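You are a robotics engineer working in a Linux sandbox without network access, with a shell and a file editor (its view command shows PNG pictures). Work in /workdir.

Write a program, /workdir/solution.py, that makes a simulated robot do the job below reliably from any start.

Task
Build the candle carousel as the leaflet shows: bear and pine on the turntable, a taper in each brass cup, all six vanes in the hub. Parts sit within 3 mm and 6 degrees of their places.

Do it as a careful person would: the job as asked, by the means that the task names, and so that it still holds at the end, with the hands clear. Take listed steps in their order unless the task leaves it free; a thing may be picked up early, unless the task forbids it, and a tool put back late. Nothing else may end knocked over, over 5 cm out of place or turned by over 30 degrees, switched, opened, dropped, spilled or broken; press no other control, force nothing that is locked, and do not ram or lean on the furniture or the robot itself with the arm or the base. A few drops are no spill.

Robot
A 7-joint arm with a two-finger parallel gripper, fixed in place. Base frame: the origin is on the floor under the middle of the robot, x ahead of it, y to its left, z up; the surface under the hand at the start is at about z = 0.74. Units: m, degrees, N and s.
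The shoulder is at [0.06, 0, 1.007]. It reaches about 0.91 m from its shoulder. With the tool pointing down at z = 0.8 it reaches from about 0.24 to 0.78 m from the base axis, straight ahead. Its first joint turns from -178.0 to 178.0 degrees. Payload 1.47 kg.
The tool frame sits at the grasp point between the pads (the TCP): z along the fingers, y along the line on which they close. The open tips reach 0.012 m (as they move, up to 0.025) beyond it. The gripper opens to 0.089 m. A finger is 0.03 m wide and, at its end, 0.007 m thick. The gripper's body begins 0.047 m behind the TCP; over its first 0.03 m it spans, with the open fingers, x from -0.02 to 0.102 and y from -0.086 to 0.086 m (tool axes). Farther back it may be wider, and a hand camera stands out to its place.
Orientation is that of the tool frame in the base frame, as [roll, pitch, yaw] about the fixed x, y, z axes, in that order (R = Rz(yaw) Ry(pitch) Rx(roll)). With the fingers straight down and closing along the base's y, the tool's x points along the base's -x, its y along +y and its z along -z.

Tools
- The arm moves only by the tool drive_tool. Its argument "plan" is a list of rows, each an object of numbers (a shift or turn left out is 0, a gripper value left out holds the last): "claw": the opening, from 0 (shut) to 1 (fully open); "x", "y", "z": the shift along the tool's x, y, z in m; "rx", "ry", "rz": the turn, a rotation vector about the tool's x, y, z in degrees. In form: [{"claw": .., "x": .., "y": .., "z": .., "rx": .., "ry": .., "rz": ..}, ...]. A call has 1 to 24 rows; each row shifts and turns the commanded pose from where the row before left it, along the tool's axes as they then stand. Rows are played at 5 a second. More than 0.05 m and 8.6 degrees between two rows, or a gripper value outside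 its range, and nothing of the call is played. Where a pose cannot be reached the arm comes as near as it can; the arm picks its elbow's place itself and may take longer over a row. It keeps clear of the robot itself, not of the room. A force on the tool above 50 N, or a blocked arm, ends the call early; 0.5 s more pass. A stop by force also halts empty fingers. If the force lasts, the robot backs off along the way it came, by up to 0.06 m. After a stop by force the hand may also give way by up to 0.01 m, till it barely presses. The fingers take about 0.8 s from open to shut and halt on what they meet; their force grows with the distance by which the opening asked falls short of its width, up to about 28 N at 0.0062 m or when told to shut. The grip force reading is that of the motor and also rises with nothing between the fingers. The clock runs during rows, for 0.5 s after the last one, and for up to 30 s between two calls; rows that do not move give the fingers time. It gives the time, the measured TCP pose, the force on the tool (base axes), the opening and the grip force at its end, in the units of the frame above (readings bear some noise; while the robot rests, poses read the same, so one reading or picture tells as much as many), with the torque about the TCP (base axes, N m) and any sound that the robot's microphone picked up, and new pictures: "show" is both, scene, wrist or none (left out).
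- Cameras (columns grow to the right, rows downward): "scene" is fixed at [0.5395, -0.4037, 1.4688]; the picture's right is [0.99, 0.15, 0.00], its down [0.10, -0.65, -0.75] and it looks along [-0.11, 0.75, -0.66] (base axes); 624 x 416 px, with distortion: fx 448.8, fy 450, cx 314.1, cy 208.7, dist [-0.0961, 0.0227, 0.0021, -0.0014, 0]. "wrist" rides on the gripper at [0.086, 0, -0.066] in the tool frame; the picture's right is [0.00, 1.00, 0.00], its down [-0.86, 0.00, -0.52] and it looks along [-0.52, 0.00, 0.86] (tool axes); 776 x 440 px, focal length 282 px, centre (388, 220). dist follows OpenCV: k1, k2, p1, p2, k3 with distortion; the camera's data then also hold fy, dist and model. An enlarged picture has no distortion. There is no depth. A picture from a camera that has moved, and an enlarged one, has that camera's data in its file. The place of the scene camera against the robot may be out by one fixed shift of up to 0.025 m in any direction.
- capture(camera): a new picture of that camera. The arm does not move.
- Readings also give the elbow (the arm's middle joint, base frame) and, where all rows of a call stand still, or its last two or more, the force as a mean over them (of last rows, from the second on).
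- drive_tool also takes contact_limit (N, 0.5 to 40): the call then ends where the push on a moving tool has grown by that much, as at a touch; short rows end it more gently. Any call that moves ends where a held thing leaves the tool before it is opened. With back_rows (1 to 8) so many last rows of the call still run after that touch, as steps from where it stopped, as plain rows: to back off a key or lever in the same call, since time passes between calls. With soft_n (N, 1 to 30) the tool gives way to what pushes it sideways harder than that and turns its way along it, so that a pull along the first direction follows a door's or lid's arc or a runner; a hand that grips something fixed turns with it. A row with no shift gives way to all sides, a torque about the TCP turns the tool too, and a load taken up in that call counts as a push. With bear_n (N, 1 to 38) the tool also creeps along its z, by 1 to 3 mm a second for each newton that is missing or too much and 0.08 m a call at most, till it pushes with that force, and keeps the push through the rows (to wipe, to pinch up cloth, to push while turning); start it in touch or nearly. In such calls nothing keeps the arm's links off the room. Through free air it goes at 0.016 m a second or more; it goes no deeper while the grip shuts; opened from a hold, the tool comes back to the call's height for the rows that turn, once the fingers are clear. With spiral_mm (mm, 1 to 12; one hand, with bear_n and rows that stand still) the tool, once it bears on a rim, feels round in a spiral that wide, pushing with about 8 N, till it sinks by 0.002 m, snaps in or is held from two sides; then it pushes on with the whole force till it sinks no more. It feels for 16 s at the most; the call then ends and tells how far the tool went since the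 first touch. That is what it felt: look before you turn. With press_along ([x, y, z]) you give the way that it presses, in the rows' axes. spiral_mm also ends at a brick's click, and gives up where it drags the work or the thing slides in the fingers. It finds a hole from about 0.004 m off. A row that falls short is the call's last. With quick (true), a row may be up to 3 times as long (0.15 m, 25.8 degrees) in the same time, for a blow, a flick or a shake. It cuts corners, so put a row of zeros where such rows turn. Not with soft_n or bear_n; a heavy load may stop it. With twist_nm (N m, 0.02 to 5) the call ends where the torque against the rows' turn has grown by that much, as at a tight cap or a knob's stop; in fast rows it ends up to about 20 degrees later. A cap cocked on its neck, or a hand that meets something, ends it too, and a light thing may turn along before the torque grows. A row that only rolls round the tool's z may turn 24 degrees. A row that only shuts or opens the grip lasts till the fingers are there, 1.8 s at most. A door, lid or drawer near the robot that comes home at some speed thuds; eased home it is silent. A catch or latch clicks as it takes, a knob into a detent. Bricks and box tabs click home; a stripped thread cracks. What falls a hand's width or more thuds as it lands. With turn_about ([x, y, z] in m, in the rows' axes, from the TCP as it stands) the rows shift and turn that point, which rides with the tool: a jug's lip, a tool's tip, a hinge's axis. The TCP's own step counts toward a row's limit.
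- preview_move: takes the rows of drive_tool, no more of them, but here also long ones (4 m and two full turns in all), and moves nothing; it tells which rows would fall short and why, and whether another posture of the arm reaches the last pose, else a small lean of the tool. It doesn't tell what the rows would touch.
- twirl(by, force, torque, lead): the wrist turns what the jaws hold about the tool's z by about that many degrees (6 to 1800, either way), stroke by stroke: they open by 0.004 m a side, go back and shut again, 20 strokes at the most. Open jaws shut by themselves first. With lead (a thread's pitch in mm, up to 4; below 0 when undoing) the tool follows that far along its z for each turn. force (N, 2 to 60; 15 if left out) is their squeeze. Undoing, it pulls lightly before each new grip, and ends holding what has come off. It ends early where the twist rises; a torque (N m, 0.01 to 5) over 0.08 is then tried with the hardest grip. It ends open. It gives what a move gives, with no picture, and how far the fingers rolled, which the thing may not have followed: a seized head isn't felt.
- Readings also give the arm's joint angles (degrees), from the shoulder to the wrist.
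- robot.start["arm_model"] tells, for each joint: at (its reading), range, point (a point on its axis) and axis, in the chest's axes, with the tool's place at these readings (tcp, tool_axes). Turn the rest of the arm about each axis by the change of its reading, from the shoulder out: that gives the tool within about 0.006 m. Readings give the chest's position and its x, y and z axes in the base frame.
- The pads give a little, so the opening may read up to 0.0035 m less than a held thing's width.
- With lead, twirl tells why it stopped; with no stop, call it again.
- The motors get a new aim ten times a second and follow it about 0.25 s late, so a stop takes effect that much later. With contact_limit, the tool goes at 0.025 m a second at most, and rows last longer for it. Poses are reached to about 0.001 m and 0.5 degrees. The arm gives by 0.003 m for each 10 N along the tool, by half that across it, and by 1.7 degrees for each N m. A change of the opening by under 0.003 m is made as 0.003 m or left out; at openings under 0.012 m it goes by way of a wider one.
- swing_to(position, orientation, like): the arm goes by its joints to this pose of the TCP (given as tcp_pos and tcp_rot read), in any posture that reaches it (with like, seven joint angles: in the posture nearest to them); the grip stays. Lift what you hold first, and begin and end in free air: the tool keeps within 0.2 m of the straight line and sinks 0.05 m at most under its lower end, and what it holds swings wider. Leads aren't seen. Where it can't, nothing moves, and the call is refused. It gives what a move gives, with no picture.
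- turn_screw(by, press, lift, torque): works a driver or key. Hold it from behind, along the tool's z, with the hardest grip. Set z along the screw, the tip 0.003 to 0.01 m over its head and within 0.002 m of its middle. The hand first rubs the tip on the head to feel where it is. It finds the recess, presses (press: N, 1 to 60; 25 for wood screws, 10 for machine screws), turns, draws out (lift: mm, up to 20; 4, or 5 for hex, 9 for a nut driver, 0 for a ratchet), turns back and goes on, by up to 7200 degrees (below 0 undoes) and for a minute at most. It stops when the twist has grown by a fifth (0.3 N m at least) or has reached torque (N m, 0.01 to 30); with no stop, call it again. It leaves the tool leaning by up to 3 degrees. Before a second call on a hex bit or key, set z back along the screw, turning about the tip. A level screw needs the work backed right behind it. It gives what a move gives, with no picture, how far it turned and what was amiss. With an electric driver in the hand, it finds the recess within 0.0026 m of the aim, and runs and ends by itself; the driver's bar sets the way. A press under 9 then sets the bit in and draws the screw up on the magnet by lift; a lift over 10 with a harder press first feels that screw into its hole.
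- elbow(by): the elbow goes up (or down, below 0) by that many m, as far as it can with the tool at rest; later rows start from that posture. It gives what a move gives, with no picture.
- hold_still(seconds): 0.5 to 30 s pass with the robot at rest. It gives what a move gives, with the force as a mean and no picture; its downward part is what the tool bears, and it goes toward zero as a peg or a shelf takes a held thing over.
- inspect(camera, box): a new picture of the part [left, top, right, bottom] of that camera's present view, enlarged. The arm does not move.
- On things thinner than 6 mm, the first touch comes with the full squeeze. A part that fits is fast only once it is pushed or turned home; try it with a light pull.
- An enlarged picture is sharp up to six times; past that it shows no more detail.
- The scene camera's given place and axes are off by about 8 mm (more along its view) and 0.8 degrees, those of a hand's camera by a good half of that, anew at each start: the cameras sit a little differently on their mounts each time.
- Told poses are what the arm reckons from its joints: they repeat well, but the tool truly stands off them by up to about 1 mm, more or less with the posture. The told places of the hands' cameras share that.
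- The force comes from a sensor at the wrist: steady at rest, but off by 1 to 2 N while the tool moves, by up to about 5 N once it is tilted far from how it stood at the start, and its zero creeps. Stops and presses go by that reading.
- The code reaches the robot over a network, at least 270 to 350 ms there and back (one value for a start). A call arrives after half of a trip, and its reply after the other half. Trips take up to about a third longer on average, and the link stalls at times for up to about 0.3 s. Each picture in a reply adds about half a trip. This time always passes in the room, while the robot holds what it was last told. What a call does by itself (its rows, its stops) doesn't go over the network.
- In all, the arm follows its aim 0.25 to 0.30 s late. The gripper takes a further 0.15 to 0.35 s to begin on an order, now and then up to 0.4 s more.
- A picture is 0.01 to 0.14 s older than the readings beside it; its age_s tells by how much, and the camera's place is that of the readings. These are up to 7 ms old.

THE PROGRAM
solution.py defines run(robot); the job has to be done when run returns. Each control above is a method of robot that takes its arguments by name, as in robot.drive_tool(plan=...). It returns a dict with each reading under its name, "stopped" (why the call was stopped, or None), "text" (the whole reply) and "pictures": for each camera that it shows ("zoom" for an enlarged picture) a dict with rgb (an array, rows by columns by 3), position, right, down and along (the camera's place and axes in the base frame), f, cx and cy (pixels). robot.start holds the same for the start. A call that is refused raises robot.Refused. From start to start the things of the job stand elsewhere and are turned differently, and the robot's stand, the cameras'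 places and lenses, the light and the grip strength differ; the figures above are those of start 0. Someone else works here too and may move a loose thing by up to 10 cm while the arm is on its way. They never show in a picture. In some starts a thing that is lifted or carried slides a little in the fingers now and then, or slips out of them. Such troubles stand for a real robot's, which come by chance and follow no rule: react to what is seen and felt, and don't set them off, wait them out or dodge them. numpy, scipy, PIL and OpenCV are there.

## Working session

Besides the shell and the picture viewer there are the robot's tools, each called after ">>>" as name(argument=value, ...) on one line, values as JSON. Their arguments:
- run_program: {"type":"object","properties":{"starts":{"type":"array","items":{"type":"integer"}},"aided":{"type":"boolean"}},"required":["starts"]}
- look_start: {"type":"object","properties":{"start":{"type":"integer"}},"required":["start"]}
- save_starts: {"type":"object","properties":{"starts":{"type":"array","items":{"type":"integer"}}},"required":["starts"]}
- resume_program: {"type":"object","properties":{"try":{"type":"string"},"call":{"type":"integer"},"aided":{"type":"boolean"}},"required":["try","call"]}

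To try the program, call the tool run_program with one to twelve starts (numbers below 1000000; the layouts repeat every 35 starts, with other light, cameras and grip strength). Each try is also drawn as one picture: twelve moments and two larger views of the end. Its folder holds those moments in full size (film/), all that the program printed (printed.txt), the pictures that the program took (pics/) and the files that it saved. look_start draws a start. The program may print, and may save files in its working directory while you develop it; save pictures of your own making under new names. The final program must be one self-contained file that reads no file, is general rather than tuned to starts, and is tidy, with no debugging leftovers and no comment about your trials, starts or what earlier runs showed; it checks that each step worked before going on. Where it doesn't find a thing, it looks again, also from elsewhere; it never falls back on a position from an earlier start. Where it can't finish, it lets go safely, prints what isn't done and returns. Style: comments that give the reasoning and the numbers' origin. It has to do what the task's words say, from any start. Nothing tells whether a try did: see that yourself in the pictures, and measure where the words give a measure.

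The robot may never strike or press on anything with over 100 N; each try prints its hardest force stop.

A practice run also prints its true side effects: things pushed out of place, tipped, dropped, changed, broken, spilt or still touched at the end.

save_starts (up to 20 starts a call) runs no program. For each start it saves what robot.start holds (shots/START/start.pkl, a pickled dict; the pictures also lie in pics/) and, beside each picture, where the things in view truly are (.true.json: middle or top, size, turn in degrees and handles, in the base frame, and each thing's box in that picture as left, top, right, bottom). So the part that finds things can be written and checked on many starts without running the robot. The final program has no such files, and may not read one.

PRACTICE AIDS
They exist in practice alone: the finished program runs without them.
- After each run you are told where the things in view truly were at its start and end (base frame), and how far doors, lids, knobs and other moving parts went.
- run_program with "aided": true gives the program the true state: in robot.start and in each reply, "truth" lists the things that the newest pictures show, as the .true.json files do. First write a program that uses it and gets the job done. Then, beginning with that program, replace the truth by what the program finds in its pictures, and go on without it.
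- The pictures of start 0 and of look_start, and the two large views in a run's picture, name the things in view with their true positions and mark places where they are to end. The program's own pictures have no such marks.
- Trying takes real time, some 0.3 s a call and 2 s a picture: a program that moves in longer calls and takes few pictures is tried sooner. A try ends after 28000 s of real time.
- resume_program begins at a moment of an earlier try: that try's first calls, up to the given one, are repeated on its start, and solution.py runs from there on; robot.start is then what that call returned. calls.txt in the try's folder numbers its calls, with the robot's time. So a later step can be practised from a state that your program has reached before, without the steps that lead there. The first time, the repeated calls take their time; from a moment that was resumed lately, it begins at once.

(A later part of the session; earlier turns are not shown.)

```bash
cd /workdir && cat src/60_scene.py
```

```text
# ---------------------------------------------------------------------------
# What stands where
# ---------------------------------------------------------------------------

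# The share of its edges that the pictures bear out: about a quarter for a wrong pose, a half for
# a small dark thing from afar, three quarters from close by.
FOUND, SURE = 0.4, 0.65
# With less than this share of its edges in sight, a thing that spins freely cannot be placed.
GLIMPSE = 0.35
# How a thing is searched for: by colour as it usually stands, by its edges where it lies on
# something of its own colour, on any of its sides, and leaning any way.
USUAL, ON_WOOD, FALLEN, ASKEW = range(4)
# The play of the carousel's bearings, as spreads about the seat; both spin freely.
PLAY = {TURNTABLE: (0.8, 0.8, 0.8, 0.8, 0.8, 15), HUB: (1.5, 1.5, 0.8, 2, 2, 15)}
# How far a part may be from its place, as the task gives it. A vane whose peg is home sits as
# well as it can; it droops by 4 degrees in its socket, and as much again on a tipped hub.
TOLERANCE, DROOP = (3 * MM, 6), (3 * MM, 14)


class Thing:
    """Something on the table. Once built in or held, it has a parent and rides on it."""

    def __init__(self, kind, T):
        self.kind, self.local = kind, T
        self.parent, self.seat, self.firm = None, None, False

    @property
    def pose(self):
        return self.local if self.parent is None else self.parent.pose @ self.local

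    def put(self, T):
        self.local = T if self.parent is None else inv(self.parent.pose) @ T

    def turn_least(self, T):
        """Go to T, or to the twin of it that is turned least from the present pose."""
        spin = heading(inv(self.pose) @ T)
        self.put(T @ rot("z", (wrap(spin, self.kind.period) if self.kind.period else 0) - spin))

    def attach(self, parent, seat=None):
        T = self.pose
        self.parent, self.seat = parent, seat
        self.put(T)

    @property
    def body(self):
        return self.kind.shape, self.pose

    @property
    def cloud(self):
        return apply(self.pose, self.kind.shape.cloud)

    @property
    def corners(self):
        return apply(self.pose, self.kind.shape.corners)

    @property
    def centre(self):
        return apply(self.pose, self.kind.shape.centre)

    @property
    def standing(self):
        return lean(self.pose) < 3 and abs(self.pose[2, 3] - TABLE) < 2.5 * MM

    def misfit(self, place):
        """Distance and angle from a place; the spin of a part on a round seat does not count."""
        change = inv(place) @ self.pose
        spin = wrap(heading(change), self.kind.period) if self.kind in (BEAR, PINE, VANE) else 0
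        return np.linalg.norm(change[:3, 3]), np.hypot(lean(change), spin)

    def sits_in(self, parent, seat):
        limits = DROOP if self.kind is VANE else TOLERANCE
        return bool(np.all(np.less(self.misfit(parent.pose @ seat), limits)))


def tipping(sockets):
    """How the hub leans with vanes in these sockets. A vane's weight acts 67 mm out and the hub
    weighs about two and a half vanes; once that turns it over the 13 mm rim of the collar, it
    leans as far as the spigot lets it."""
    pull = sum((socket[:3, 0] for socket in sockets), np.zeros(3))
    if 67 * np.linalg.norm(pull) < 13 * (2.5 + len(sockets)):
        return np.eye(4)
    towards = rot("z", np.degrees(np.arctan2(pull[1], pull[0])))
    return towards @ shift(12.5 * MM) @ rot("y", 4.5) @ shift(-13 * MM) @ inv(towards)


def share_shown(view, shape, T, others=()):
    probes = apply(T, some(shape.cloud, 30))
    return (view.shows(probes) & ~view.hidden(probes, others)).mean()


def telling_views(views, shape, T, most=5):
    """The views that show the most of the shape, and show it largest."""
    def worth(view):
        distance = np.linalg.norm(view.camera[:3, 3] - apply(T, shape.centre))
        return share_shown(view, shape, T) ** 2 * view.f / distance
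    return sorted(views, key=worth, reverse=True)[:most]


def colour_share(views, shape, T, others):
    """The share of a shape's visible points that have its colours; a half if none shows."""
    index, matches = some(np.arange(len(shape.core)), 80), [np.full(10, 0.5)]
    probes = apply(T, shape.core[index])
    for view in views:
        seen = view.shows(probes) & ~view.hidden(probes, others)
        rgb = view.rgb[tuple(view.project(probes[seen])[0][:, ::-1].round().astype(int).T)]
        colours = shape.cloud_colours[index[seen]]
        # In the shade a dark part loses its hue, but it shows less red than the table, and wood more.
        dark = (hues(rgb) - view.lens.table_hue) @ (1, 0, 1) < 0
        matches.append(np.where(np.isin(colours, DARK), dark, view.lens.likeness(rgb, colours)))
    return np.concatenate(matches).mean()


def merit(found):
    return found.support * min(found.seen / 0.5, 1)


def best_fit(kind, T, views, others, sigma=STANDING, enough=1.0):
    """Fit from T and from the poses that could be mistaken for it, till one is good enough."""
    views, best = telling_views(views, kind.shape, T), Fit(T, 0.0, 0.0)
    for doubt in kind.doubts:
        best = max(best, fit(kind.shape, T @ doubt, views, sigma, others=others), key=merit)
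        if best.support > (min(enough, 0.75) if kind is VANE else enough):
            break
    return right_way_round(kind, best, views, others)


def best_heading(kind, found, views, others, sigma):
    """A picture with few of its marks in it suits a round thing at any heading, so another one
    is only taken where the marks are plainly seen."""
    def evidence(rival):
        # Marks that are there have over 0.3 of their edges borne out; wood grain gives less.
        marks, hiding = MARKS[kind], [(kind.shape, rival.pose), *others]
        return sum(share_shown(view, marks, rival.pose, hiding)
                   * (fit(marks, rival.pose, [view], reaches=(), others=hiding).support - 0.3)
                   for view in views)

    views = telling_views(views, kind.shape, found.pose)
    if found.support > SURE and evidence(found) > -0.01:
        return found
    same, *turned = (fit(kind.shape, found.pose @ spin, views, sigma, others=others) for spin in kind.doubts)
    found = same if merit(same) > merit(found) + 0.04 else found
    rival = max(same, *turned, key=evidence)
    return rival if evidence(rival) > max(evidence(found), 0) + 0.025 else found


def right_way_round(kind, found, views, others):
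    """Turned over, a vane looks the same but for its peg, and a lying taper but for its point.
    Gives the fit in which that is borne out."""
    def sunk(T):
        """Whether the peg lies in the table or in anything else that has no hole for it there."""
        tip = apply(T, VANE.nose[None] * 0.8)
        return tip[0, 2] < TABLE - MM or any(
            shape.clearance(apply(inv(other), tip))[0] < -MM
            and all(gap(other @ hole, T)[0] > 6 * MM for hole in SLOTS + SOCKETS) for shape, other in others)

    def worth(rival):
        sign = (-0.1 * sunk(rival.pose) if kind is VANE
                else 0.2 * colour_share(views, POINT, rival.pose, others))
        return merit(rival) + sign + 0.01 * (rival is found)

    if kind is not VANE and (kind is not TAPER or lean(found.pose) < 15):
        return found
    twin = found.pose @ (rolled(180) if kind is VANE else END_FOR_END)
    return max(found, fit(kind.shape, twin, views, IN_SEAT, NEARBY, others), key=worth)


class Scene:
    def __init__(self):
        self.things, self.outline, self.strangers = [], None, np.zeros((0, 3))
        self.doubted = []  # (kind, pose) that a close look did not bear out
        self.hunches = {}  # for each kind, the best find that was too weak to count

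    def all(self, kind):
        return [thing for thing in self.things if thing.kind is kind]

    def one(self, kind):
        return next(iter(self.all(kind)), None)

    def loose(self, kind):
        return [thing for thing in self.all(kind) if thing.parent is None]

    def children(self, parent):
        return [thing for thing in self.things if thing.parent is parent]

    def family(self, thing):
        """The thing and all that rides on it, parents first."""
        return [thing] + [kin for child in self.children(thing) for kin in self.family(child)]

    def bodies(self, *but):
        return [thing.body for thing in self.things if thing not in but]

    def in_doubt(self, kind, T):
        return any(other is kind and alike(kind, T, place, 0.01, 20) for other, place in self.doubted)

    def missing(self):
        return [kind for kind in KINDS if len(self.all(kind)) < kind.count]

    def undone(self):
        """The steps that lack parts, in the leaflet's order."""
        return [kind for kind in STEPS if len(self.all(kind)) - len(self.loose(kind)) < kind.count]

    def open_seats(self, kind):
        """(parent, seat) for the empty seats that the carousel so far offers this kind."""
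        carrier, seats = STEPS.get(kind, (None, ()))
        return [(parent, seat) for parent in self.all(carrier) for seat in seats
                if (carrier is BASE or parent.parent)
                and not any(child.seat is seat for child in self.children(parent))]

    def adopt(self):
        """Count the loose parts that sit in a proper seat as built in."""
        for kind in STEPS:
            for part in self.loose(kind):
                for parent, seat in self.open_seats(kind):
                    if part.sits_in(parent, seat):
                        part.attach(parent, seat)

    def host(self, part):
        """The thing in one of whose holes a loose part stands, in the kit or askew on the carousel."""
        for carrier, seats in (STORES.get(part.kind, (None, ())), STEPS[part.kind]):
            for thing, seat in itertools.product(self.all(carrier), seats):
                if gap(thing.pose @ seat, part.pose)[0] < 8 * MM:
                    return thing
        return None

    def loosen(self, thing):
        for kin in self.family(thing):
            kin.attach(None)

    def overlaps(self, kind, T, leeway=1):
        """Whether a thing at T would run through a known one or through the table."""
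        core = apply(T, some(kind.shape.core, 150))
        inside = core[:, 2] < TABLE - 2 * MM
        for shape, other in self.bodies():
            inside |= shape.clearance(apply(inv(other), core)) < 0
        # The solids have no holes, and a taper stands in its block with a fifth of its length.
        return inside.mean() > leeway * (0.35 if kind is TAPER else 0.2)

    def disc(self):
        """Points all over the disc in which vanes on the hub may spin."""
        return [apply(hub.pose @ spin @ SOCKETS[0], some(VANE.shape.cloud, 100))
                for hub in self.all(HUB) if hub.parent for spin in spins(10, 360)]

    def lying_on(self, thing):
        """The other loose parts that lie over this one."""
        cloud, covers = thing.cloud, []
        tree = cKDTree(cloud[:, :2])
        for other in self.things:
            if other is not thing and other.parent is None and other.kind in STEPS:
                distance, index = tree.query(other.cloud[:, :2])
                over = distance < 2 * MM
                if over.any() and np.median(other.cloud[over, 2] - cloud[index[over], 2]) > 0:
                    covers.append(other)
        return covers

    def left_its_place(self, thing, view):
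        """Whether the picture shows bare table where a quarter or more of the thing should be."""
        probes = apply(thing.pose, some(thing.kind.shape.core, 120))
        probes = probes[view.shows(probes) & ~view.hidden(probes, [])]
        if len(probes) < 50:
            return False
        # Bare for 3 mm around, so that a thin thing need not be placed exactly.
        pixels, depth = view.project(probes)
        bare = cv2.distanceTransform((view.colour_map("table") > 127).astype(np.uint8), cv2.DIST_L2, 3)
        return (bare[tuple(pixels[:, ::-1].round().astype(int).T)] > 3 * MM * view.f / depth).mean() > 0.25

    def refit(self, thing, views):
        """Bring a thing's pose up to date if the pictures bear it out; gives the fit."""
        kind, vanes = thing.kind, self.children(thing) * (thing.kind is HUB)
        if vanes:
            self.follow_vanes(thing, views)
        prior, others = thing.pose, self.bodies(thing)
        if thing.parent is None:
            sigma = STANDING if thing.standing else IN_SEAT if kind is TAPER and lean(prior) < 6 else FREE
            if thing.standing:
                prior = shift(*prior[:3, 3]) @ rot("z", heading(prior))
        else:
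            seat, sigma = thing.parent.pose @ thing.seat, PLAY.get(kind, IN_SEAT)
            if kind in PLAY:
                prior = seat @ rot("z", heading(inv(seat) @ prior)) @ tipping([vane.seat for vane in vanes])
        found = fit(kind.shape, prior, telling_views(views, kind.shape, prior), sigma, NEARBY, others)
        if kind in PLAY and thing.parent and found.seen < GLIMPSE:
            return found
        if kind in MARKS:
            found = best_heading(kind, found, views, others, sigma)
        elif found.support < SURE and (thing.parent is None or kind in PLAY) and not vanes:
            found = max(found, best_fit(kind, prior, views, others, sigma, SURE + 0.1),
                        key=lambda other: merit(other) + 0.04 * (other is found))
        if found.support > FOUND:
            thing.turn_least(found.pose)
        return found

    def follow_vanes(self, hub, views):
        """Spin the hub to where its vanes show, if they plainly are not where they were."""
        def suits(angle):
            T = hub.pose @ rot("z", angle)
            return np.mean([colour_share(views, VANE.shape, T @ vane.local, []) for vane in vanes])

        views, vanes = telling_views(views, HUB.shape, hub.pose, 3), self.children(hub)
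        if suits(0) < 0.75:
            # Three or six vanes suit several spins alike; the least is taken.
            angle = max(range(-180, 180, 4), key=lambda angle: suits(angle) - abs(angle) / 4000)
            if suits(angle) > max(suits(0) + 0.12, 0.7):
                hub.put(hub.pose @ rot("z", angle))

    def looks_right(self, thing, views):
        """From 0 to 1, how well the pictures show the thing's colours in its place. This serves
        where its edges are lost in the shade."""
        return colour_share(views, *thing.body, self.bodies(thing))

    def in_its_seat(self, part, found, views, likeness):
        """Whether a built-in part sits as it should; failing a fit, whether it looks that much like it."""
        if found.support < FOUND and self.looks_right(part, views) < likeness:
            return False
        return part.sits_in(part.parent, part.seat)

    def find_base(self, top):
        """Nothing else is as large and red, so its colour finds it, whatever stands on it.
        Tells whether it did."""
        top.explain([])
        guesses = [base.pose for base in self.all(BASE)]
        guesses += [T for _, T in top.search(BASE, self.outline, most=3)]
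        found = max((best_fit(BASE, T, top.views, []) for T in guesses), key=merit, default=None)
        # The camera's seat is not yet known at the first look, which spoils the fit.
        if not found or (self.all(BASE) and found.support < FOUND - 0.1):
            return False
        for base in self.all(BASE):
            base.put(shift(*(found.pose - base.pose)[:3, 3]) @ base.pose)
            self.refit(base, top.views)
        if not self.all(BASE):
            self.things.append(Thing(BASE, found.pose))
        return True

    def take_stock(self, top):
        """Keep the loose things that are still in their places, and search for the rest."""
        for thing in [thing for thing in self.things if not thing.parent and thing.kind is not BASE]:
            if thing.kind is LEAFLET or self.refit(thing, top.views).support < FOUND:
                self.things.remove(thing)
        self.hunches.clear()
        self.search_all(top, (USUAL, FALLEN))

    def find_strangers(self, top):
        """Mark what is not known. It may be as tall as a taper, or as a turntable perched on the pin."""
        top.explain(self.bodies())
        self.strangers = top.strangers(self.outline, 0.09 if self.all(TURNTABLE) else 0.2)

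    def hiding_places(self, slips):
        """Where a part may lie unseen from above, as (points, things): at a hunch, under the last of
        these places where one slipped, at anything unknown, and on or beside the larger things."""
        places = [(apply(found.pose, kind.shape.cloud), []) for kind, found in self.hunches.items()
                  if kind in self.missing() and found.support > FOUND - 0.1]
        places += [(level(circle(0.12, 12, slip[:2]), TABLE), []) for slip in slips[-1:]]
        unknown = self.strangers[self.strangers[:, 2] < TABLE + 0.025]
        unknown = unknown[np.linalg.norm(unknown[:, :2], axis=1) < RANGE]
        while len(unknown) and len(places) < 4:
            near = np.linalg.norm(unknown - unknown[0], axis=1) < 0.12
            places.append((unknown[near], []))
            unknown = unknown[~near]
        return places + [(thing.cloud, [thing]) for kind in (HOLDER, BASE, BLOCK, TURNTABLE)
                         for thing in self.loose(kind)]

    def search_all(self, top, efforts):
        for effort in efforts:
            for kind in self.missing():
                while kind in self.missing() and self.search(kind, top, effort):
                    self.adopt()

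    def guesses(self, kind, top, effort):
        """Rough poses with the spreads of their priors: the seats for this kind in the kit and
        on the carousel, and then what the top view offers."""
        store, slots = STORES.get(kind, (None, ()))
        seats = [(thing, slot) for thing in self.all(store) for slot in slots] + self.open_seats(kind)
        seats = [parent.pose @ seat @ spin for parent, seat in seats
                 for spin in (kind.doubts if kind in PLAY else [np.eye(4)])]
        rests = range(1 if effort == USUAL else len(kind.attitudes if effort == ASKEW else kind.rests))
        # A part may lie on the table, on a holder's plate, on the base or the block, or on the turntable.
        heights = MM * np.array([0, 12, 22, 34])
        heights = heights[:4 if effort != USUAL and kind in STEPS else 1 + (kind is VANE)]
        top.explain(self.bodies(), dark_too=kind in (BEAR, PINE))
        finds = [T for _, T in top.search(kind, self.outline, rests, heights, 16, effort == ON_WOOD)
                 if not self.overlaps(kind, T, 2)]
        sigma = (FREE if kind is VANE or (effort != USUAL and kind in STEPS)
                 else ON_END if kind is TAPER else STANDING)
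        return ([(T, IN_SEAT) for T in seats if not self.overlaps(kind, T)]
                + [(T, sigma) for T in finds[:kind.count - len(self.all(kind)) + 1 + len(rests) + effort]])

    def candidates(self, kind, top, effort):
        """Fits from all guesses, the best first."""
        fits = []
        for T, sigma in self.guesses(kind, top, effort):
            if kind is LEAFLET:
                # Its print is full of false edges, and its colour alone places it well enough.
                return [Fit(T, 1.0, 1.0)]
            if sigma is IN_SEAT:
                fits.append(fit(kind.shape, T, telling_views(top.views, kind.shape, T), sigma,
                                NEARBY, self.bodies()))
            elif not any(found.support > SURE and alike(kind, T, found.pose, 0.02, 45)
                         for found in fits):
                fits.append(best_fit(kind, T, top.views, self.bodies(), sigma))
        return sorted((found for found in fits if self.credible(kind, found)), key=merit, reverse=True)

    def credible(self, kind, found):
        """The table's wooden rim has a part's colours, so a find there has to be sure, like one
        that a close look has already belied."""
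        centre = apply(found.pose, kind.shape.centre)[:2]
        if found.seen < 0.7 or (kind in STEPS and np.linalg.norm(centre) > RANGE):
            return False
        on_rim = kind in STEPS and beyond(self.outline, centre) > 0
        return found.support > SURE or not (on_rim or self.in_doubt(kind, found.pose))

    def search(self, kind, top, effort):
        """Add what can be found of this kind. Tells whether there was anything."""
        fits, before = self.candidates(kind, top, effort), len(self.things)
        # Pale wood has strong edges all over, so a vane has to do better than other things, and so
        # has a wider search; but a dark figure seldom gets as far as sure.
        least = FOUND + 0.12 * (kind is VANE or effort != USUAL)
        if effort == ASKEW or (effort == ON_WOOD and kind not in (BEAR, PINE)):
            least = SURE
        # Doubtful finds wait until the sure ones have explained their part of the pictures.
        least = max([least] + [found.support - 0.15 for found in fits])
        for found in fits:
            if kind not in self.missing() or self.overlaps(kind, found.pose):
                continue
            if found.support > least:
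                self.things.append(Thing(kind, found.pose))
            else:
                self.hunches[kind] = max(self.hunches.get(kind, found), found, key=merit)
        return len(self.things) > before

    def reconsider(self, thing, found, top):
        """Search afresh for a thing whose fit is doubtful, and keep the best pose."""
        self.things.remove(thing)
        for effort, enough in ((FALLEN, SURE), (ON_WOOD, SURE), (ASKEW, FOUND + 0.1)):
            if found.support < enough:
                rivals = [rival for rival in self.candidates(thing.kind, top, effort)
                          if not self.overlaps(thing.kind, rival.pose)]
                found = max([found, *rivals], key=merit)
        # From close by, a pale part shows more than half of its edges.
        if found.support > FOUND + 0.12 * (thing.kind in (VANE, TAPER)):
            thing.put(found.pose)
            self.things.append(thing)
        return found
```

```bash
cd /workdir && cat src/80_lookout.py src/90_builder.py
```

```text
# ---------------------------------------------------------------------------
# Looking about with the hand camera
# ---------------------------------------------------------------------------

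# The survey goes out and back, high enough to pass over the leaflet. For each sweep: the
# camera's distance from the shoulder, the tilt of the fingers, and the azimuths.
SURVEY_HEIGHT = 1.19
SWEEPS = ((0.57, 15, (100, 60, 25, -10, -50)), (0.72, 35, (-35, 0, 30, 60, 95)))
# Spreads of a held part's pose about the fingertips: level, across the pads and down. The pads centre
# it, its weight may draw it down or turn it a little, and only a knock shifts it far.
IN_HAND, KNOCKED = (1, 0.3, 2, 3, 4, 1), (6, 1, 6, 5, 15, 5)


class Lookout:
    def __init__(self, robot, planner):
        self.robot, self.planner, self.arm, self.scene = robot, planner, planner.arm, planner.scene
        self.lens, self.surveys, self.gauge_views = Lens(), 0, []
        self.first = View(robot.start["pictures"]["wrist"], self.arm.opening, self.lens)
        self.expected_hold = None

    def picture(self, points=None):
        """A picture of the whole view, or enlarged about the points (sharp up to six times)."""
        size = self.first.size
        low, high = 0 * size, size
        if points is not None:
            pixels = self.first.project(apply(self.first.tool @ inv(self.arm.pose), points))[0]
            low, high = np.clip([pixels.min(0), pixels.max(0)], 0, size)
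        half = size / 2 * np.clip(1.2 * ((high - low) / size).max(), 1 / 6, 1)
        middle = np.clip((low + high) / 2, half, size - half)
        box = np.r_[middle - half, middle + half].round().astype(int).tolist()
        reply = self.robot.inspect(camera="wrist", box=box)
        view = View(reply["pictures"]["zoom"], self.arm.opening, self.lens)
        self.arm.correct(view.tool)
        if self.arm.load:
            view.own.append(self.arm.load.body)
        return view

    def close_ups(self, things, count, distance, earlier=(), watch=False, turned=False):
        """Add pictures of the things from new sides; with watch, a whole view goes with each."""
        views, points = list(earlier), np.vstack([thing.cloud for thing in things])
        for _ in range(count):
            self.planner.travel(self.planner.view_point(points, things, distance, views, turned))
            if watch:
                views.append(self.picture())
                self.watch(views[-1])
            views.append(self.picture(points))
        return views

    def watch(self, view):
        """Make sure that nothing in a whole view has been moved. An alarm that a survey has since
        shown to be false is not raised again."""
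        for thing in self.scene.things:
            if (thing.parent is None and not self.scene.in_doubt(thing.kind, thing.pose)
                    and self.scene.left_its_place(thing, view)
                    and (thing.kind is LEAFLET or self.scene.refit(thing, [view]).support < FOUND)):
                self.scene.doubted.append((thing.kind, thing.pose))
                raise Setback(f"a {thing.kind.name} is no longer where it was")

    def overview(self):
        """Pictures of the whole table, each time from other places, and the carousel in them."""
        views, space = [], Space(self.scene).swept
        for reach, tilt, azimuths in SWEEPS:
            for azimuth in np.add(azimuths, (0, -12, 8)[self.surveys % 3]):
                tool = pointing_down(0, tilt)
                tool = (shift(*self.planner.chain.shoulder[:2], SURVEY_HEIGHT) @ rot("z", azimuth)
                        @ shift(*((reach, 0, 0) - (tool @ MOUNT)[:3, 3])) @ tool)
                joints, room = self.planner.chain.inverse(tool)
                if room[0] > 1 and self.planner.room_at(space, joints)[0] > 0.035:
                    self.planner.travel(tool)
                    views.append(self.picture())
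        self.surveys += 1
        if not views:
            raise Setback("there is no place to look from")
        if not self.gauge_views:
            self.lens.learn_hue(views)
            self.scene.outline = whole_table(views).table_outline()
        if not self.scene.find_base(whole_table(views)):
            raise Setback("the base is not to be seen")
        if self.gauge_views:
            self.audit()
        else:
            self.calibrate(views)
        return views

    def calibrate(self, distant):
        """Find the camera's true seat from the base, which is large and of known size."""
        base = self.scene.one(BASE)
        if not self.scene.all(LEAFLET):
            self.scene.search(LEAFLET, whole_table(distant), USUAL)
        # What else stands on the table is not known yet, so the hand keeps above the turntable's top.
        around = np.mgrid[-0.3:0.3:0.02, -0.3:0.3:0.02].reshape(2, -1).T
        self.scene.strangers = level(base.centre[:2] + around, TABLE + 0.13)
        near = self.close_ups([base], 4, 0.28, turned=True)
        for _ in range(2):
            base.put(calibrate(self.lens, BASE.shape, base.pose, near + distant))
            found = best_fit(BASE, base.pose, near, [])
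            base.put(found.pose)
        if found.support < 0.5:
            self.lens.correction = np.eye(4)
            self.scene.things.remove(base)
            raise Setback("the pictures of the base do not agree")
        self.gauge_views = near

    def calibrate_near(self):
        """From afar, a shift of the camera looks like a turn; close looks tell them apart."""
        base = self.scene.one(BASE)
        near = self.close_ups([base], 3, 0.13, turned=True)
        poses = [base.pose, fit(BASE.shape, base.pose, near, others=self.scene.bodies(base)).pose]
        # The earlier pictures only count if the base has not been moved since.
        views = near + self.gauge_views * bool(gap(*poses)[0] < 1.5 * MM)
        base.put(calibrate(self.lens, BASE.shape, poses[1], views, self.scene.bodies(base), NEARBY))

    def survey(self):
        """Find everything anew; what does not show from above is searched for from close by."""
        scene, first, top = self.scene, not self.gauge_views, whole_table(self.overview())
        scene.take_stock(top)
        scene.find_strangers(top)
        if first:
            self.calibrate_near()
        for points, things in scene.hiding_places(self.arm.slips):
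            if not scene.missing():
                break
            views = []
            for _ in range(3):
                self.planner.travel(self.planner.view_point(points, things, 0.28, views))
                views.append(self.picture(np.vstack([points + step for step in level(circle(0.05, 4), 0)])))
            efforts = (USUAL, ON_WOOD, FALLEN) + (() if first else (ASKEW,))
            scene.search_all(TopView(views, points.mean(0), 0.2), efforts)
            scene.find_strangers(top)

    def study(self, thing):
        """Measure a thing and its neighbours from close by; gives the pictures."""
        scene, views = self.scene, self.close_ups([thing], 2, 0.19, watch=not thing.parent)
        if thing.parent:
            scene.refit(thing.parent, views)
        found = scene.refit(thing, views)
        if found.support < SURE:
            views = self.close_ups([thing], 1, 0.19, views)
            found = scene.refit(thing, views)
        if thing.parent:
            if scene.in_its_seat(thing, found, views, 0.45):
                return views
            scene.loosen(thing)
        if found.support < SURE:
            found = scene.reconsider(thing, found, TopView(views, thing.centre, 0.13))
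        if thing not in scene.things:
            scene.doubted.append((thing.kind, thing.pose))
            raise Setback(f"the {thing.kind.name} is not where it was")
        thing.turn_least(right_way_round(thing.kind, found, views, scene.bodies(thing)).pose)
        for other in scene.things:
            if (other is not thing and not other.parent and other.kind is not LEAFLET
                    and np.linalg.norm(other.centre - thing.centre) < other.kind.shape.radius + 0.08):
                scene.refit(other, views)
        scene.adopt()
        return views

    def confirm(self, thing, views):
        """Refit the thing. The newest picture must bear it out; earlier ones only add depth."""
        self.scene.refit(thing, views)
        newest = fit(thing.kind.shape, thing.pose, views[-1:], UNMOVED, NEARBY[2:], self.scene.bodies(thing))
        if thing.kind in PLAY and thing.parent and newest.seen < GLIMPSE:
            # The hand hides it; it stands as it did if the base and all that rides on it do.
            riders = self.scene.children(thing)
            return (self.confirm(self.scene.one(BASE), views)
                    and all(self.scene.looks_right(rider, views) > 0.4 for rider in riders))
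        if newest.support < FOUND and len(views) > 1:
            del views[:-1]
            newest = self.scene.refit(thing, views)
        return newest.support > FOUND

    def check_hold(self, view):
        """Measure how the part sits in the fingers."""
        part, tool, others = self.arm.load, self.arm.pose, self.scene.bodies()
        shape, expected = part.kind.shape, tool @ self.expected_hold
        tips = tool @ shift(z=fingertip(self.arm.opening) - 5 * MM)
        plumb = tips @ rot("y", np.degrees(np.arctan2(-tool[2, 0], -tool[2, 2])))
        del view.own[1:]
        # A vane's shank may have stayed on its corners, or have come flat since.
        fits = [fit(shape, expected @ rolled(roll), [view], IN_HAND, FROM_AFAR[1:], others, plumb)
                for roll in (fan(0, 8) if part.kind is VANE else [0])]
        found = max(fits, key=lambda other: merit(other) + 0.04 * (other is fits[0]))
        if found.seen < 0.08:
            found = Fit(expected, 1.0, 0.0)  # too little shows to know better
        # A slide down is mostly along the line of sight, where a fit needs a start near the truth.
        slid = fit(shape, shift(z=-4 * MM) @ expected, [view], IN_HAND, FROM_AFAR[1:], others, plumb)
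        if merit(slid) > found.support + 0.1:
            found, self.expected_hold = slid, inv(tool) @ slid.pose
        if found.support < FOUND:
            knocked = max((fit(shape, tips @ rot("y", pivoted) @ inv(tips) @ expected, [view], KNOCKED,
                               FROM_AFAR, others, plumb) for pivoted in fan(0, 12, 24)), key=merit)
            # With more freedom a fit always gains a little, so it has to gain clearly.
            if knocked.support > found.support + 0.2:
                found, self.expected_hold = knocked, inv(tool) @ knocked.pose
        if found.support < FOUND / 2:
            self.arm.wait()
            raise Setback(f"the {part.kind.name} does not sit in the fingers as it should")
        part.put(found.pose)
        view.own.append(part.body)

    def came_along(self, thing, view, motion):
        """Whether the picture shows the thing moved by the hand's motion rather than left behind."""
        left, moved = (merit(fit(thing.kind.shape, T, [view], IN_SEAT, FROM_AFAR[1:]))
                       for T in (thing.pose, motion @ thing.pose))
        return moved > max(left + 0.15, FOUND)

    def find_carousel(self, carrier):
        """Find the carousel again from above it, with a part in the hand. If the hand hides the carrier
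        of that part's seat, it is measured from the side."""
        base, view = self.scene.one(BASE), self.picture()
        self.check_hold(view)
        if self.scene.refit(base, [view]).support < 0.5:
            self.scene.find_base(TopView([view], base.centre, 0.25))
            if self.scene.refit(base, [view]).support < 0.5:
                self.overview()
                return
        seen = {thing: self.scene.refit(thing, [view]).seen
                for thing in self.scene.family(base) if thing.kind in PLAY}
        if seen.get(carrier, 1) < GLIMPSE:
            views = self.close_ups([carrier], 2, 0.2)
            for thing in (base, *seen):
                self.scene.refit(thing, views)

    def audit(self):
        """Look at the carousel from three sides; a part that is not in its seat is loose again."""
        base, *parts = self.scene.family(self.scene.one(BASE))
        views = self.close_ups([base, *parts], 3, 0.33)
        if self.scene.refit(base, views).support < FOUND:
            raise Setback("the base is not where it was")
        for part in parts:
            if part.parent and not self.scene.in_its_seat(part, self.scene.refit(part, views), views, 0.7):
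                self.study(part)


def whole_table(views):
    """A top view of all that the arm can reach in front of it and to its sides."""
    return TopView(views, (0.4, 0.1), 0.95)


# ---------------------------------------------------------------------------
# Building
# ---------------------------------------------------------------------------

# The force reading is off by 1 to 2 N on the move, so a touch counts from twice that.
TOUCH = 4
# Where to try (mm, along and across the camera's line of sight) if a part lands on its seat's
# rim: the tightest fit, a figure's, has 1.3 mm of play, and a picture tells least along its sight.
TRIES = ((0, 0), (0, 0), (1.3, 0), (-1.3, 0), (0, 1.3), (0, -1.3), (2.6, 0), (-2.6, 0))
# Thirteen parts, some taken twice, and room for mishaps; so many rounds in vain end the work.
ROUNDS, PATIENCE = 80, 18
# Of the task's 6 degrees, 2 are kept for the error in measuring how a figure is turned.
CROOKED = 4


class Builder:
    def __init__(self, robot):
        self.arm, self.scene = Arm(robot), Scene()
        self.planner = Planner(self.arm, self.scene)
        self.lookout = Lookout(robot, self.planner)
        # A refused call, or a fit that has too little to go on, is a setback like any other.
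        self.setbacks = (Setback, robot.Refused, ValueError)

    def build(self):
        """Work through the leaflet; after any setback, look at everything anew."""
        known, idle = False, 0
        for _ in range(ROUNDS):
            idle += 1
            if idle > PATIENCE:
                return
            try:
                if self.arm.load:
                    self.deliver(to_seat=False)
                if not known:
                    self.rise()
                    self.lookout.survey()
                    known = True
                if self.scene.undone():
                    idle *= not self.advance(self.scene.undone()[0])
                    continue
                self.lookout.audit()
                if not self.scene.undone():
                    return
            except self.setbacks as setback:
                print(f"Setback: {setback}.")
                known = False

    def rise(self):
        """Lift the empty hand to the survey's height, in the upright posture that plans count on."""
        arm, chain = self.arm, self.arm.chain
        if not self.scene.things:
            arm.move(shift(z=max(0, 1.1 - arm.aim[2, 3])) @ arm.aim)
        azimuth = self.planner.bearing(arm.pose[:3, 3])[0]
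        tool = (shift(*chain.shoulder[:2], 1.1) @ rot("z", azimuth) @ shift(0.45)
                @ pointing_down(np.clip(-np.degrees(arm.joints[6]), -120, 120)))
        if self.scene.things:
            self.planner.travel(tool)
        else:
            arm.swing(tool, chain.inverse(tool)[0][0])
        # Nearly shut, the fingers hide the least of the picture.
        arm.grip(0.02)

    def advance(self, kind):
        """Move one part for this step. Tells whether it is now built in."""
        part = self.choose(kind)
        views = self.lookout.study(part)
        if not part.parent:
            self.carry(part, views, to_seat=part.kind is kind)
        if part.parent and part.kind in (BEAR, PINE):
            self.true_up(part)
        return part.parent is not None

    def carry(self, part, views, to_seat):
        """Take a part to its seat if that is asked and can be done, or else to a better place."""
        plan = self.planner.plan(part, to_seat)
        if plan.grasp is None:
            self.push(part, views)
            return
        tool = part.pose @ plan.grasp.tool
        with self.planner.attempt(tool):
            self.take(part, plan.grasp, views)
            self.deliver(to_seat)
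        if plan.goal.home and not part.parent:
            self.planner.shunned.append(tool)

    def true_up(self, figure):
        """A foot that brushes its ring spins the turntable under the figure, by 1.5 degrees for each
        millimetre. So measure its heading from close by, and set it in anew if that is poor."""
        for _ in range(2):
            views, parent, seat = self.lookout.study(figure), figure.parent, figure.seat
            if parent and figure.misfit(parent.pose @ seat)[1] < CROOKED:
                return
            figure.attach(None)
            if self.planner.plan(figure).grasp is None:
                figure.attach(parent, seat)
                return
            self.carry(figure, views, to_seat=True)
            if not figure.parent:
                return

    def choose(self, kind):
        """The part of this kind that is easiest to take, or else another that is in its way."""
        parts = self.scene.loose(kind)
        if not parts:
            raise Setback(f"no loose {kind.name} is to be seen")
        free = [part for part in parts if not self.scene.lying_on(part)]
        plans, space = [self.planner.plan(part) for part in free], Space(self.scene, *free)
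        # What the hub's vanes will come to hang over goes first.
        costs = [plan.cost - 100 * bool(plan.grasp and space.roofs(part.pose @ plan.grasp.tool, plan.grasp))
                 for part, plan in zip(free, plans)]
        if min(costs, default=np.inf) < np.inf:
            return free[np.argmin(costs)]
        # Clear away what lies on them, else draw one out from under it, else make room beside them.
        tree = cKDTree(np.vstack([part.cloud for part in parts]))
        near = [other for step in STEPS if step is not kind for other in self.scene.loose(step)
                if tree.query(other.cloud)[0].min() < 0.04]
        covers = [cover for part in parts for cover in self.scene.lying_on(part)]
        return next((part for part in covers + parts + near
                     if self.planner.plan(part, to_seat=part.kind is kind).grasp),
                    min(covers + parts, key=lambda part: bool(self.scene.host(part))))

    def push(self, part, views):
        """Push a part that leaves the pads no room into the open, with the shut fingertips."""
        arm, name, before = self.arm, part.kind.name, part.centre
        strokes = [] if self.scene.host(part) else itertools.islice(self.planner.strokes(part), 0, 40, 3)
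        for stroke in strokes:
            tool = self.planner.push_start(part, stroke)
            if tool is not None:
                break
        else:
            raise Setback(f"there is no way to take the {name}")
        arm.grip(0)
        with self.planner.attempt(tool):
            self.planner.travel(shift(z=0.05) @ tool, tool)
            views.append(self.lookout.picture(part.corners))
            if not self.lookout.confirm(part, views) or np.linalg.norm(part.centre - before) > 3 * MM:
                raise Setback(f"the {name} is not where it was")
            # The parts weigh under a newton, so anything that can be felt is a jam.
            blocked = (arm.move(tool, 5 * MM, contact_limit=TOUCH)
                       or arm.move(shift(*stroke) @ tool, 4 * MM, contact_limit=TOUCH))
            arm.move(shift(*0.05 * UP - 3 * MM * unit(stroke)) @ arm.aim, 0.01)
            if blocked:
                self.planner.jams.append((before, unit(stroke)))
                raise Setback(f"the {name} cannot be pushed that way")
        part.put(shift(*stroke - 6 * MM * unit(stroke)) @ part.pose)

    def take(self, part, grasp, views):
        arm, name, planned = self.arm, part.kind.name, part.pose @ grasp.tool
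        arm.grip(opened(grasp))
        self.planner.travel(hover_over(planned), planned)
        views.append(self.lookout.picture(part.corners))
        if not self.lookout.confirm(part, views) or gap(planned, part.pose @ grasp.tool)[0] > 6 * MM:
            raise Setback(f"the {name} is not where it was")
        tool = part.pose @ grasp.tool
        arm.move(tool @ shift(z=-STANDOFF))
        arm.move(tool, 5 * MM, contact_limit=1.5 * TOUCH)
        miss = (inv(arm.pose) @ tool)[:3, 3]
        if np.linalg.norm(miss) > 2.5 * MM:
            self.draw_back(tool)
            raise Setback(f"something was in the way to the {name}")
        arm.grip(0)
        if not 0.55 * grasp.width < arm.opening < grasp.width + 2.5 * MM:
            arm.grip(max(opened(grasp), arm.opening + GAP))
            self.draw_back(tool)
            raise Setback(f"the fingers did not shut on the {name}")
        by_shank = part.kind is VANE and abs(grasp.tool[0, 1]) < 0.5
        hold = shift(miss[0], 0, miss[2]) @ inv(squared(grasp.tool, arm.opening) if by_shank else grasp.tool)
        self.lift(part, hold)
        # A vane only stays put in the fingers within about 11 degrees of flat on its shank.
        part.firm = grasp.firm and (part.kind is not VANE or abs(part.local[1, 1]) > 0.98)

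    def lift(self, part, hold):
        """Lift a part that has just been gripped, and see that it alone has come up."""
        arm, host, rise = self.arm, self.scene.host(part), shift(z=lift_height(part))
        gripped = eased = arm.aim
        if host and part.kind is VANE:
            # Its blade's weight cocks the peg by 5 degrees; set upright, it slides out freely.
            peg = part.pose @ shift(z=-6 * MM)
            eased = peg @ rot("y", -4) @ inv(peg) @ gripped
        self.scene.things.remove(part)
        part.parent, part.local, part.firm = arm, hold, False
        arm.load, self.lookout.expected_hold = part, hold
        if not arm.follow([eased, *between(eased, rise @ eased, 5 * MM)], contact_limit=2.5 * TOUCH):
            view = self.lookout.picture(part.corners)
            self.lookout.check_hold(view)
            if not (host and self.lookout.came_along(host, view, rise @ eased @ inv(gripped))):
                return
        arm.move(gripped, 3 * MM, contact_limit=TOUCH)
        self.let_go()
        raise Setback(f"the {part.kind.name} is caught on something")

    def draw_back(self, tool):
        """Back along the fingers and then up, as far as the arm reaches."""
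        poses = np.array([*between(self.arm.aim, tool @ shift(z=-STANDOFF), 8 * MM), hover_over(tool)])
        self.arm.follow(poses[self.arm.chain.inverse(poses, self.arm.joints)[1] > -90])

    def let_go(self, parent=None, seat=None):
        part, self.arm.load = self.arm.load, None
        part.attach(parent, seat)
        self.scene.things.append(part)
        self.arm.grip(self.arm.opening + 2 * GAP)
        self.draw_back(self.arm.aim)

    def deliver(self, to_seat):
        """Bring the held part to a seat, planning anew whenever that has moved; else put it down."""
        part = self.arm.load
        for count in range(6):
            goal = self.planner.plan(part, to_seat and count < 5).goal
            if goal is None:
                raise Setback(f"there is no place for the {part.kind.name}")
            tool = goal.pose @ inv(part.local)
            with self.planner.attempt(tool):
                if goal.home is None:
                    return self.put_down(tool, goal.rise)
                if self.approach(goal):
                    return self.insert(goal)
            if nearly(tool, self.over(goal, 0)):
                self.planner.shunned.append(tool)

    def put_down(self, tool, rise):
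        part = self.arm.load
        self.planner.travel(shift(z=rise) @ tool, tool)
        self.arm.move(shift(z=-MM) @ tool, 2.5 * MM, contact_limit=TOUCH)
        self.let_go()
        # It now falls onto the side that is nearest to how it was held, keeping its heading.
        rest = max(part.kind.rests, key=lambda T: T[2, :3] @ part.pose[2, :3])
        rest = rot("z", heading(part.pose @ inv(rest))) @ rest
        part.put(shift(*(part.centre - apply(rest, part.kind.shape.centre))[:2], TABLE) @ rest)

    def place_of(self, goal):
        """The goal's pose as its parent now stands."""
        return goal.home[0].pose @ goal.home[1] @ goal.spin

    def over(self, goal, rise):
        """The tool pose that holds the part so high over its seat."""
        place = self.place_of(goal)
        along_seat = min(rise, self.arm.load.kind.entry)
        return (raised(rise, goal.outward) @ shift(z=-along_seat) @ place @ shift(z=along_seat)
                @ inv(self.arm.load.local))

    def aim_at(self, goal, views):
        """Look at the part and its seat together. Tells whether both are still as planned."""
        part, parent = self.arm.load, goal.home[0]
        around = np.linalg.norm(parent.cloud - goal.pose[:3, 3], axis=1) < part.kind.shape.radius + 0.045
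        views.append(self.lookout.picture(np.r_[part.corners, parent.cloud[around]]))
        before = self.over(goal, 0)
        self.lookout.check_hold(views[-1])
        return self.lookout.confirm(parent, views) and nearly(before, self.over(goal, 0))

    def approach(self, goal):
        """Come down over the seat in stages, with a look at each: someone may move the carousel.
        Tells whether the part now hangs just over its seat."""
        arm, low, planned = self.arm, self.arm.load.kind.entry + 0.01, self.over(goal, 0)
        rises = np.linspace(goal.rise, low, 2 + int((goal.rise - low) / 0.07))
        rises = rises[self.planner.reach([self.over(goal, rise) for rise in rises], planned)[1] > 1]
        if not len(rises):
            return False
        high, views = self.over(goal, rises[0]), []
        self.planner.travel(high, planned)
        self.lookout.find_carousel(goal.home[0])
        if not nearly(planned, self.over(goal, 0)):
            return False
        if not nearly(high, arm.pose):
            self.planner.travel(high, planned)
        for rise in rises:
            blocked = rise < rises[0] and arm.move(self.over(goal, rise), 5 * MM, contact_limit=TOUCH)
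            if blocked or not self.aim_at(goal, views):
                arm.move(high, 0.02)
                self.lookout.find_carousel(goal.home[0])
                return False
        return True

    def insert(self, goal):
        """Lower the part into its seat by touch, let go, and see that it sits there."""
        arm, part, (parent, seat) = self.arm, self.arm.load, goal.home
        entry, sight = part.kind.entry, rot("z", heading(arm.pose))
        for along, across in TRIES:
            aside = shift(*apply(sight, (along * MM, across * MM, 0)))
            arm.settle(aside @ self.over(goal, entry + 3 * MM))
            # Rows of 1.5 mm go at 7.5 mm/s; a stop comes 0.25 s late, which adds about 6 N.
            down = (self.over(goal, -2 * MM) - self.over(goal, entry + 3 * MM))[:3, 3]
            arm.move(shift(*down) @ arm.aim, 1.5 * MM, contact_limit=TOUCH)
            # On the rim, the part would stand as high as its entry: 5.7 mm for a figure, more for others.
            if (inv(self.place_of(goal)) @ part.pose)[2, 3] < max(2.8 * MM, entry / 3):
                break
            arm.move(self.over(goal, entry + 0.01), 4 * MM)
            if not self.aim_at(goal, []):
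                arm.move(shift(z=0.02) @ arm.aim, 0.01)
                raise Setback(f"the seat of the {part.kind.name} has moved")
        else:
            raise Setback(f"the {part.kind.name} does not go into its seat")
        part.put(self.place_of(goal))
        self.let_go(parent, seat)
        views = [self.lookout.picture(np.r_[part.corners, apply(part.pose, level(circle(0.045, 8), 0))])]
        self.scene.refit(parent, views)
        if self.scene.refit(part, views).support < 0.55 or not part.sits_in(parent, seat):
            self.lookout.study(part)

    def finish(self):
        """Leave the hand empty and clear of everything, and tell what is not done."""
        for step in (self.lower_load, self.rise):
            try:
                step()
            except self.setbacks as setback:
                print(f"Setback: {setback}.")
        undone = [kind.name for kind in self.scene.undone()]
        print(f"Not built in: {', '.join(undone)}." if undone else "The carousel is built.")

    def lower_load(self):
        """Put a part that is still held on the table, or at least lower it onto what is below."""
        try:
            if self.arm.load:
                self.deliver(to_seat=False)
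        finally:
            if self.arm.load:
                drop = self.arm.load.corners[:, 2].min() - TABLE
                self.arm.move(shift(z=-drop) @ self.arm.aim, 3 * MM, contact_limit=TOUCH)
                self.let_go()


def nearly(A, B):
    """Whether a tool pose is so near to another that the room planned for it still holds."""
    return bool(np.all(np.less(gap(A, B), (8 * MM, 8))))


def run(robot):
    builder = Builder(robot)
    builder.build()
    builder.finish()
```

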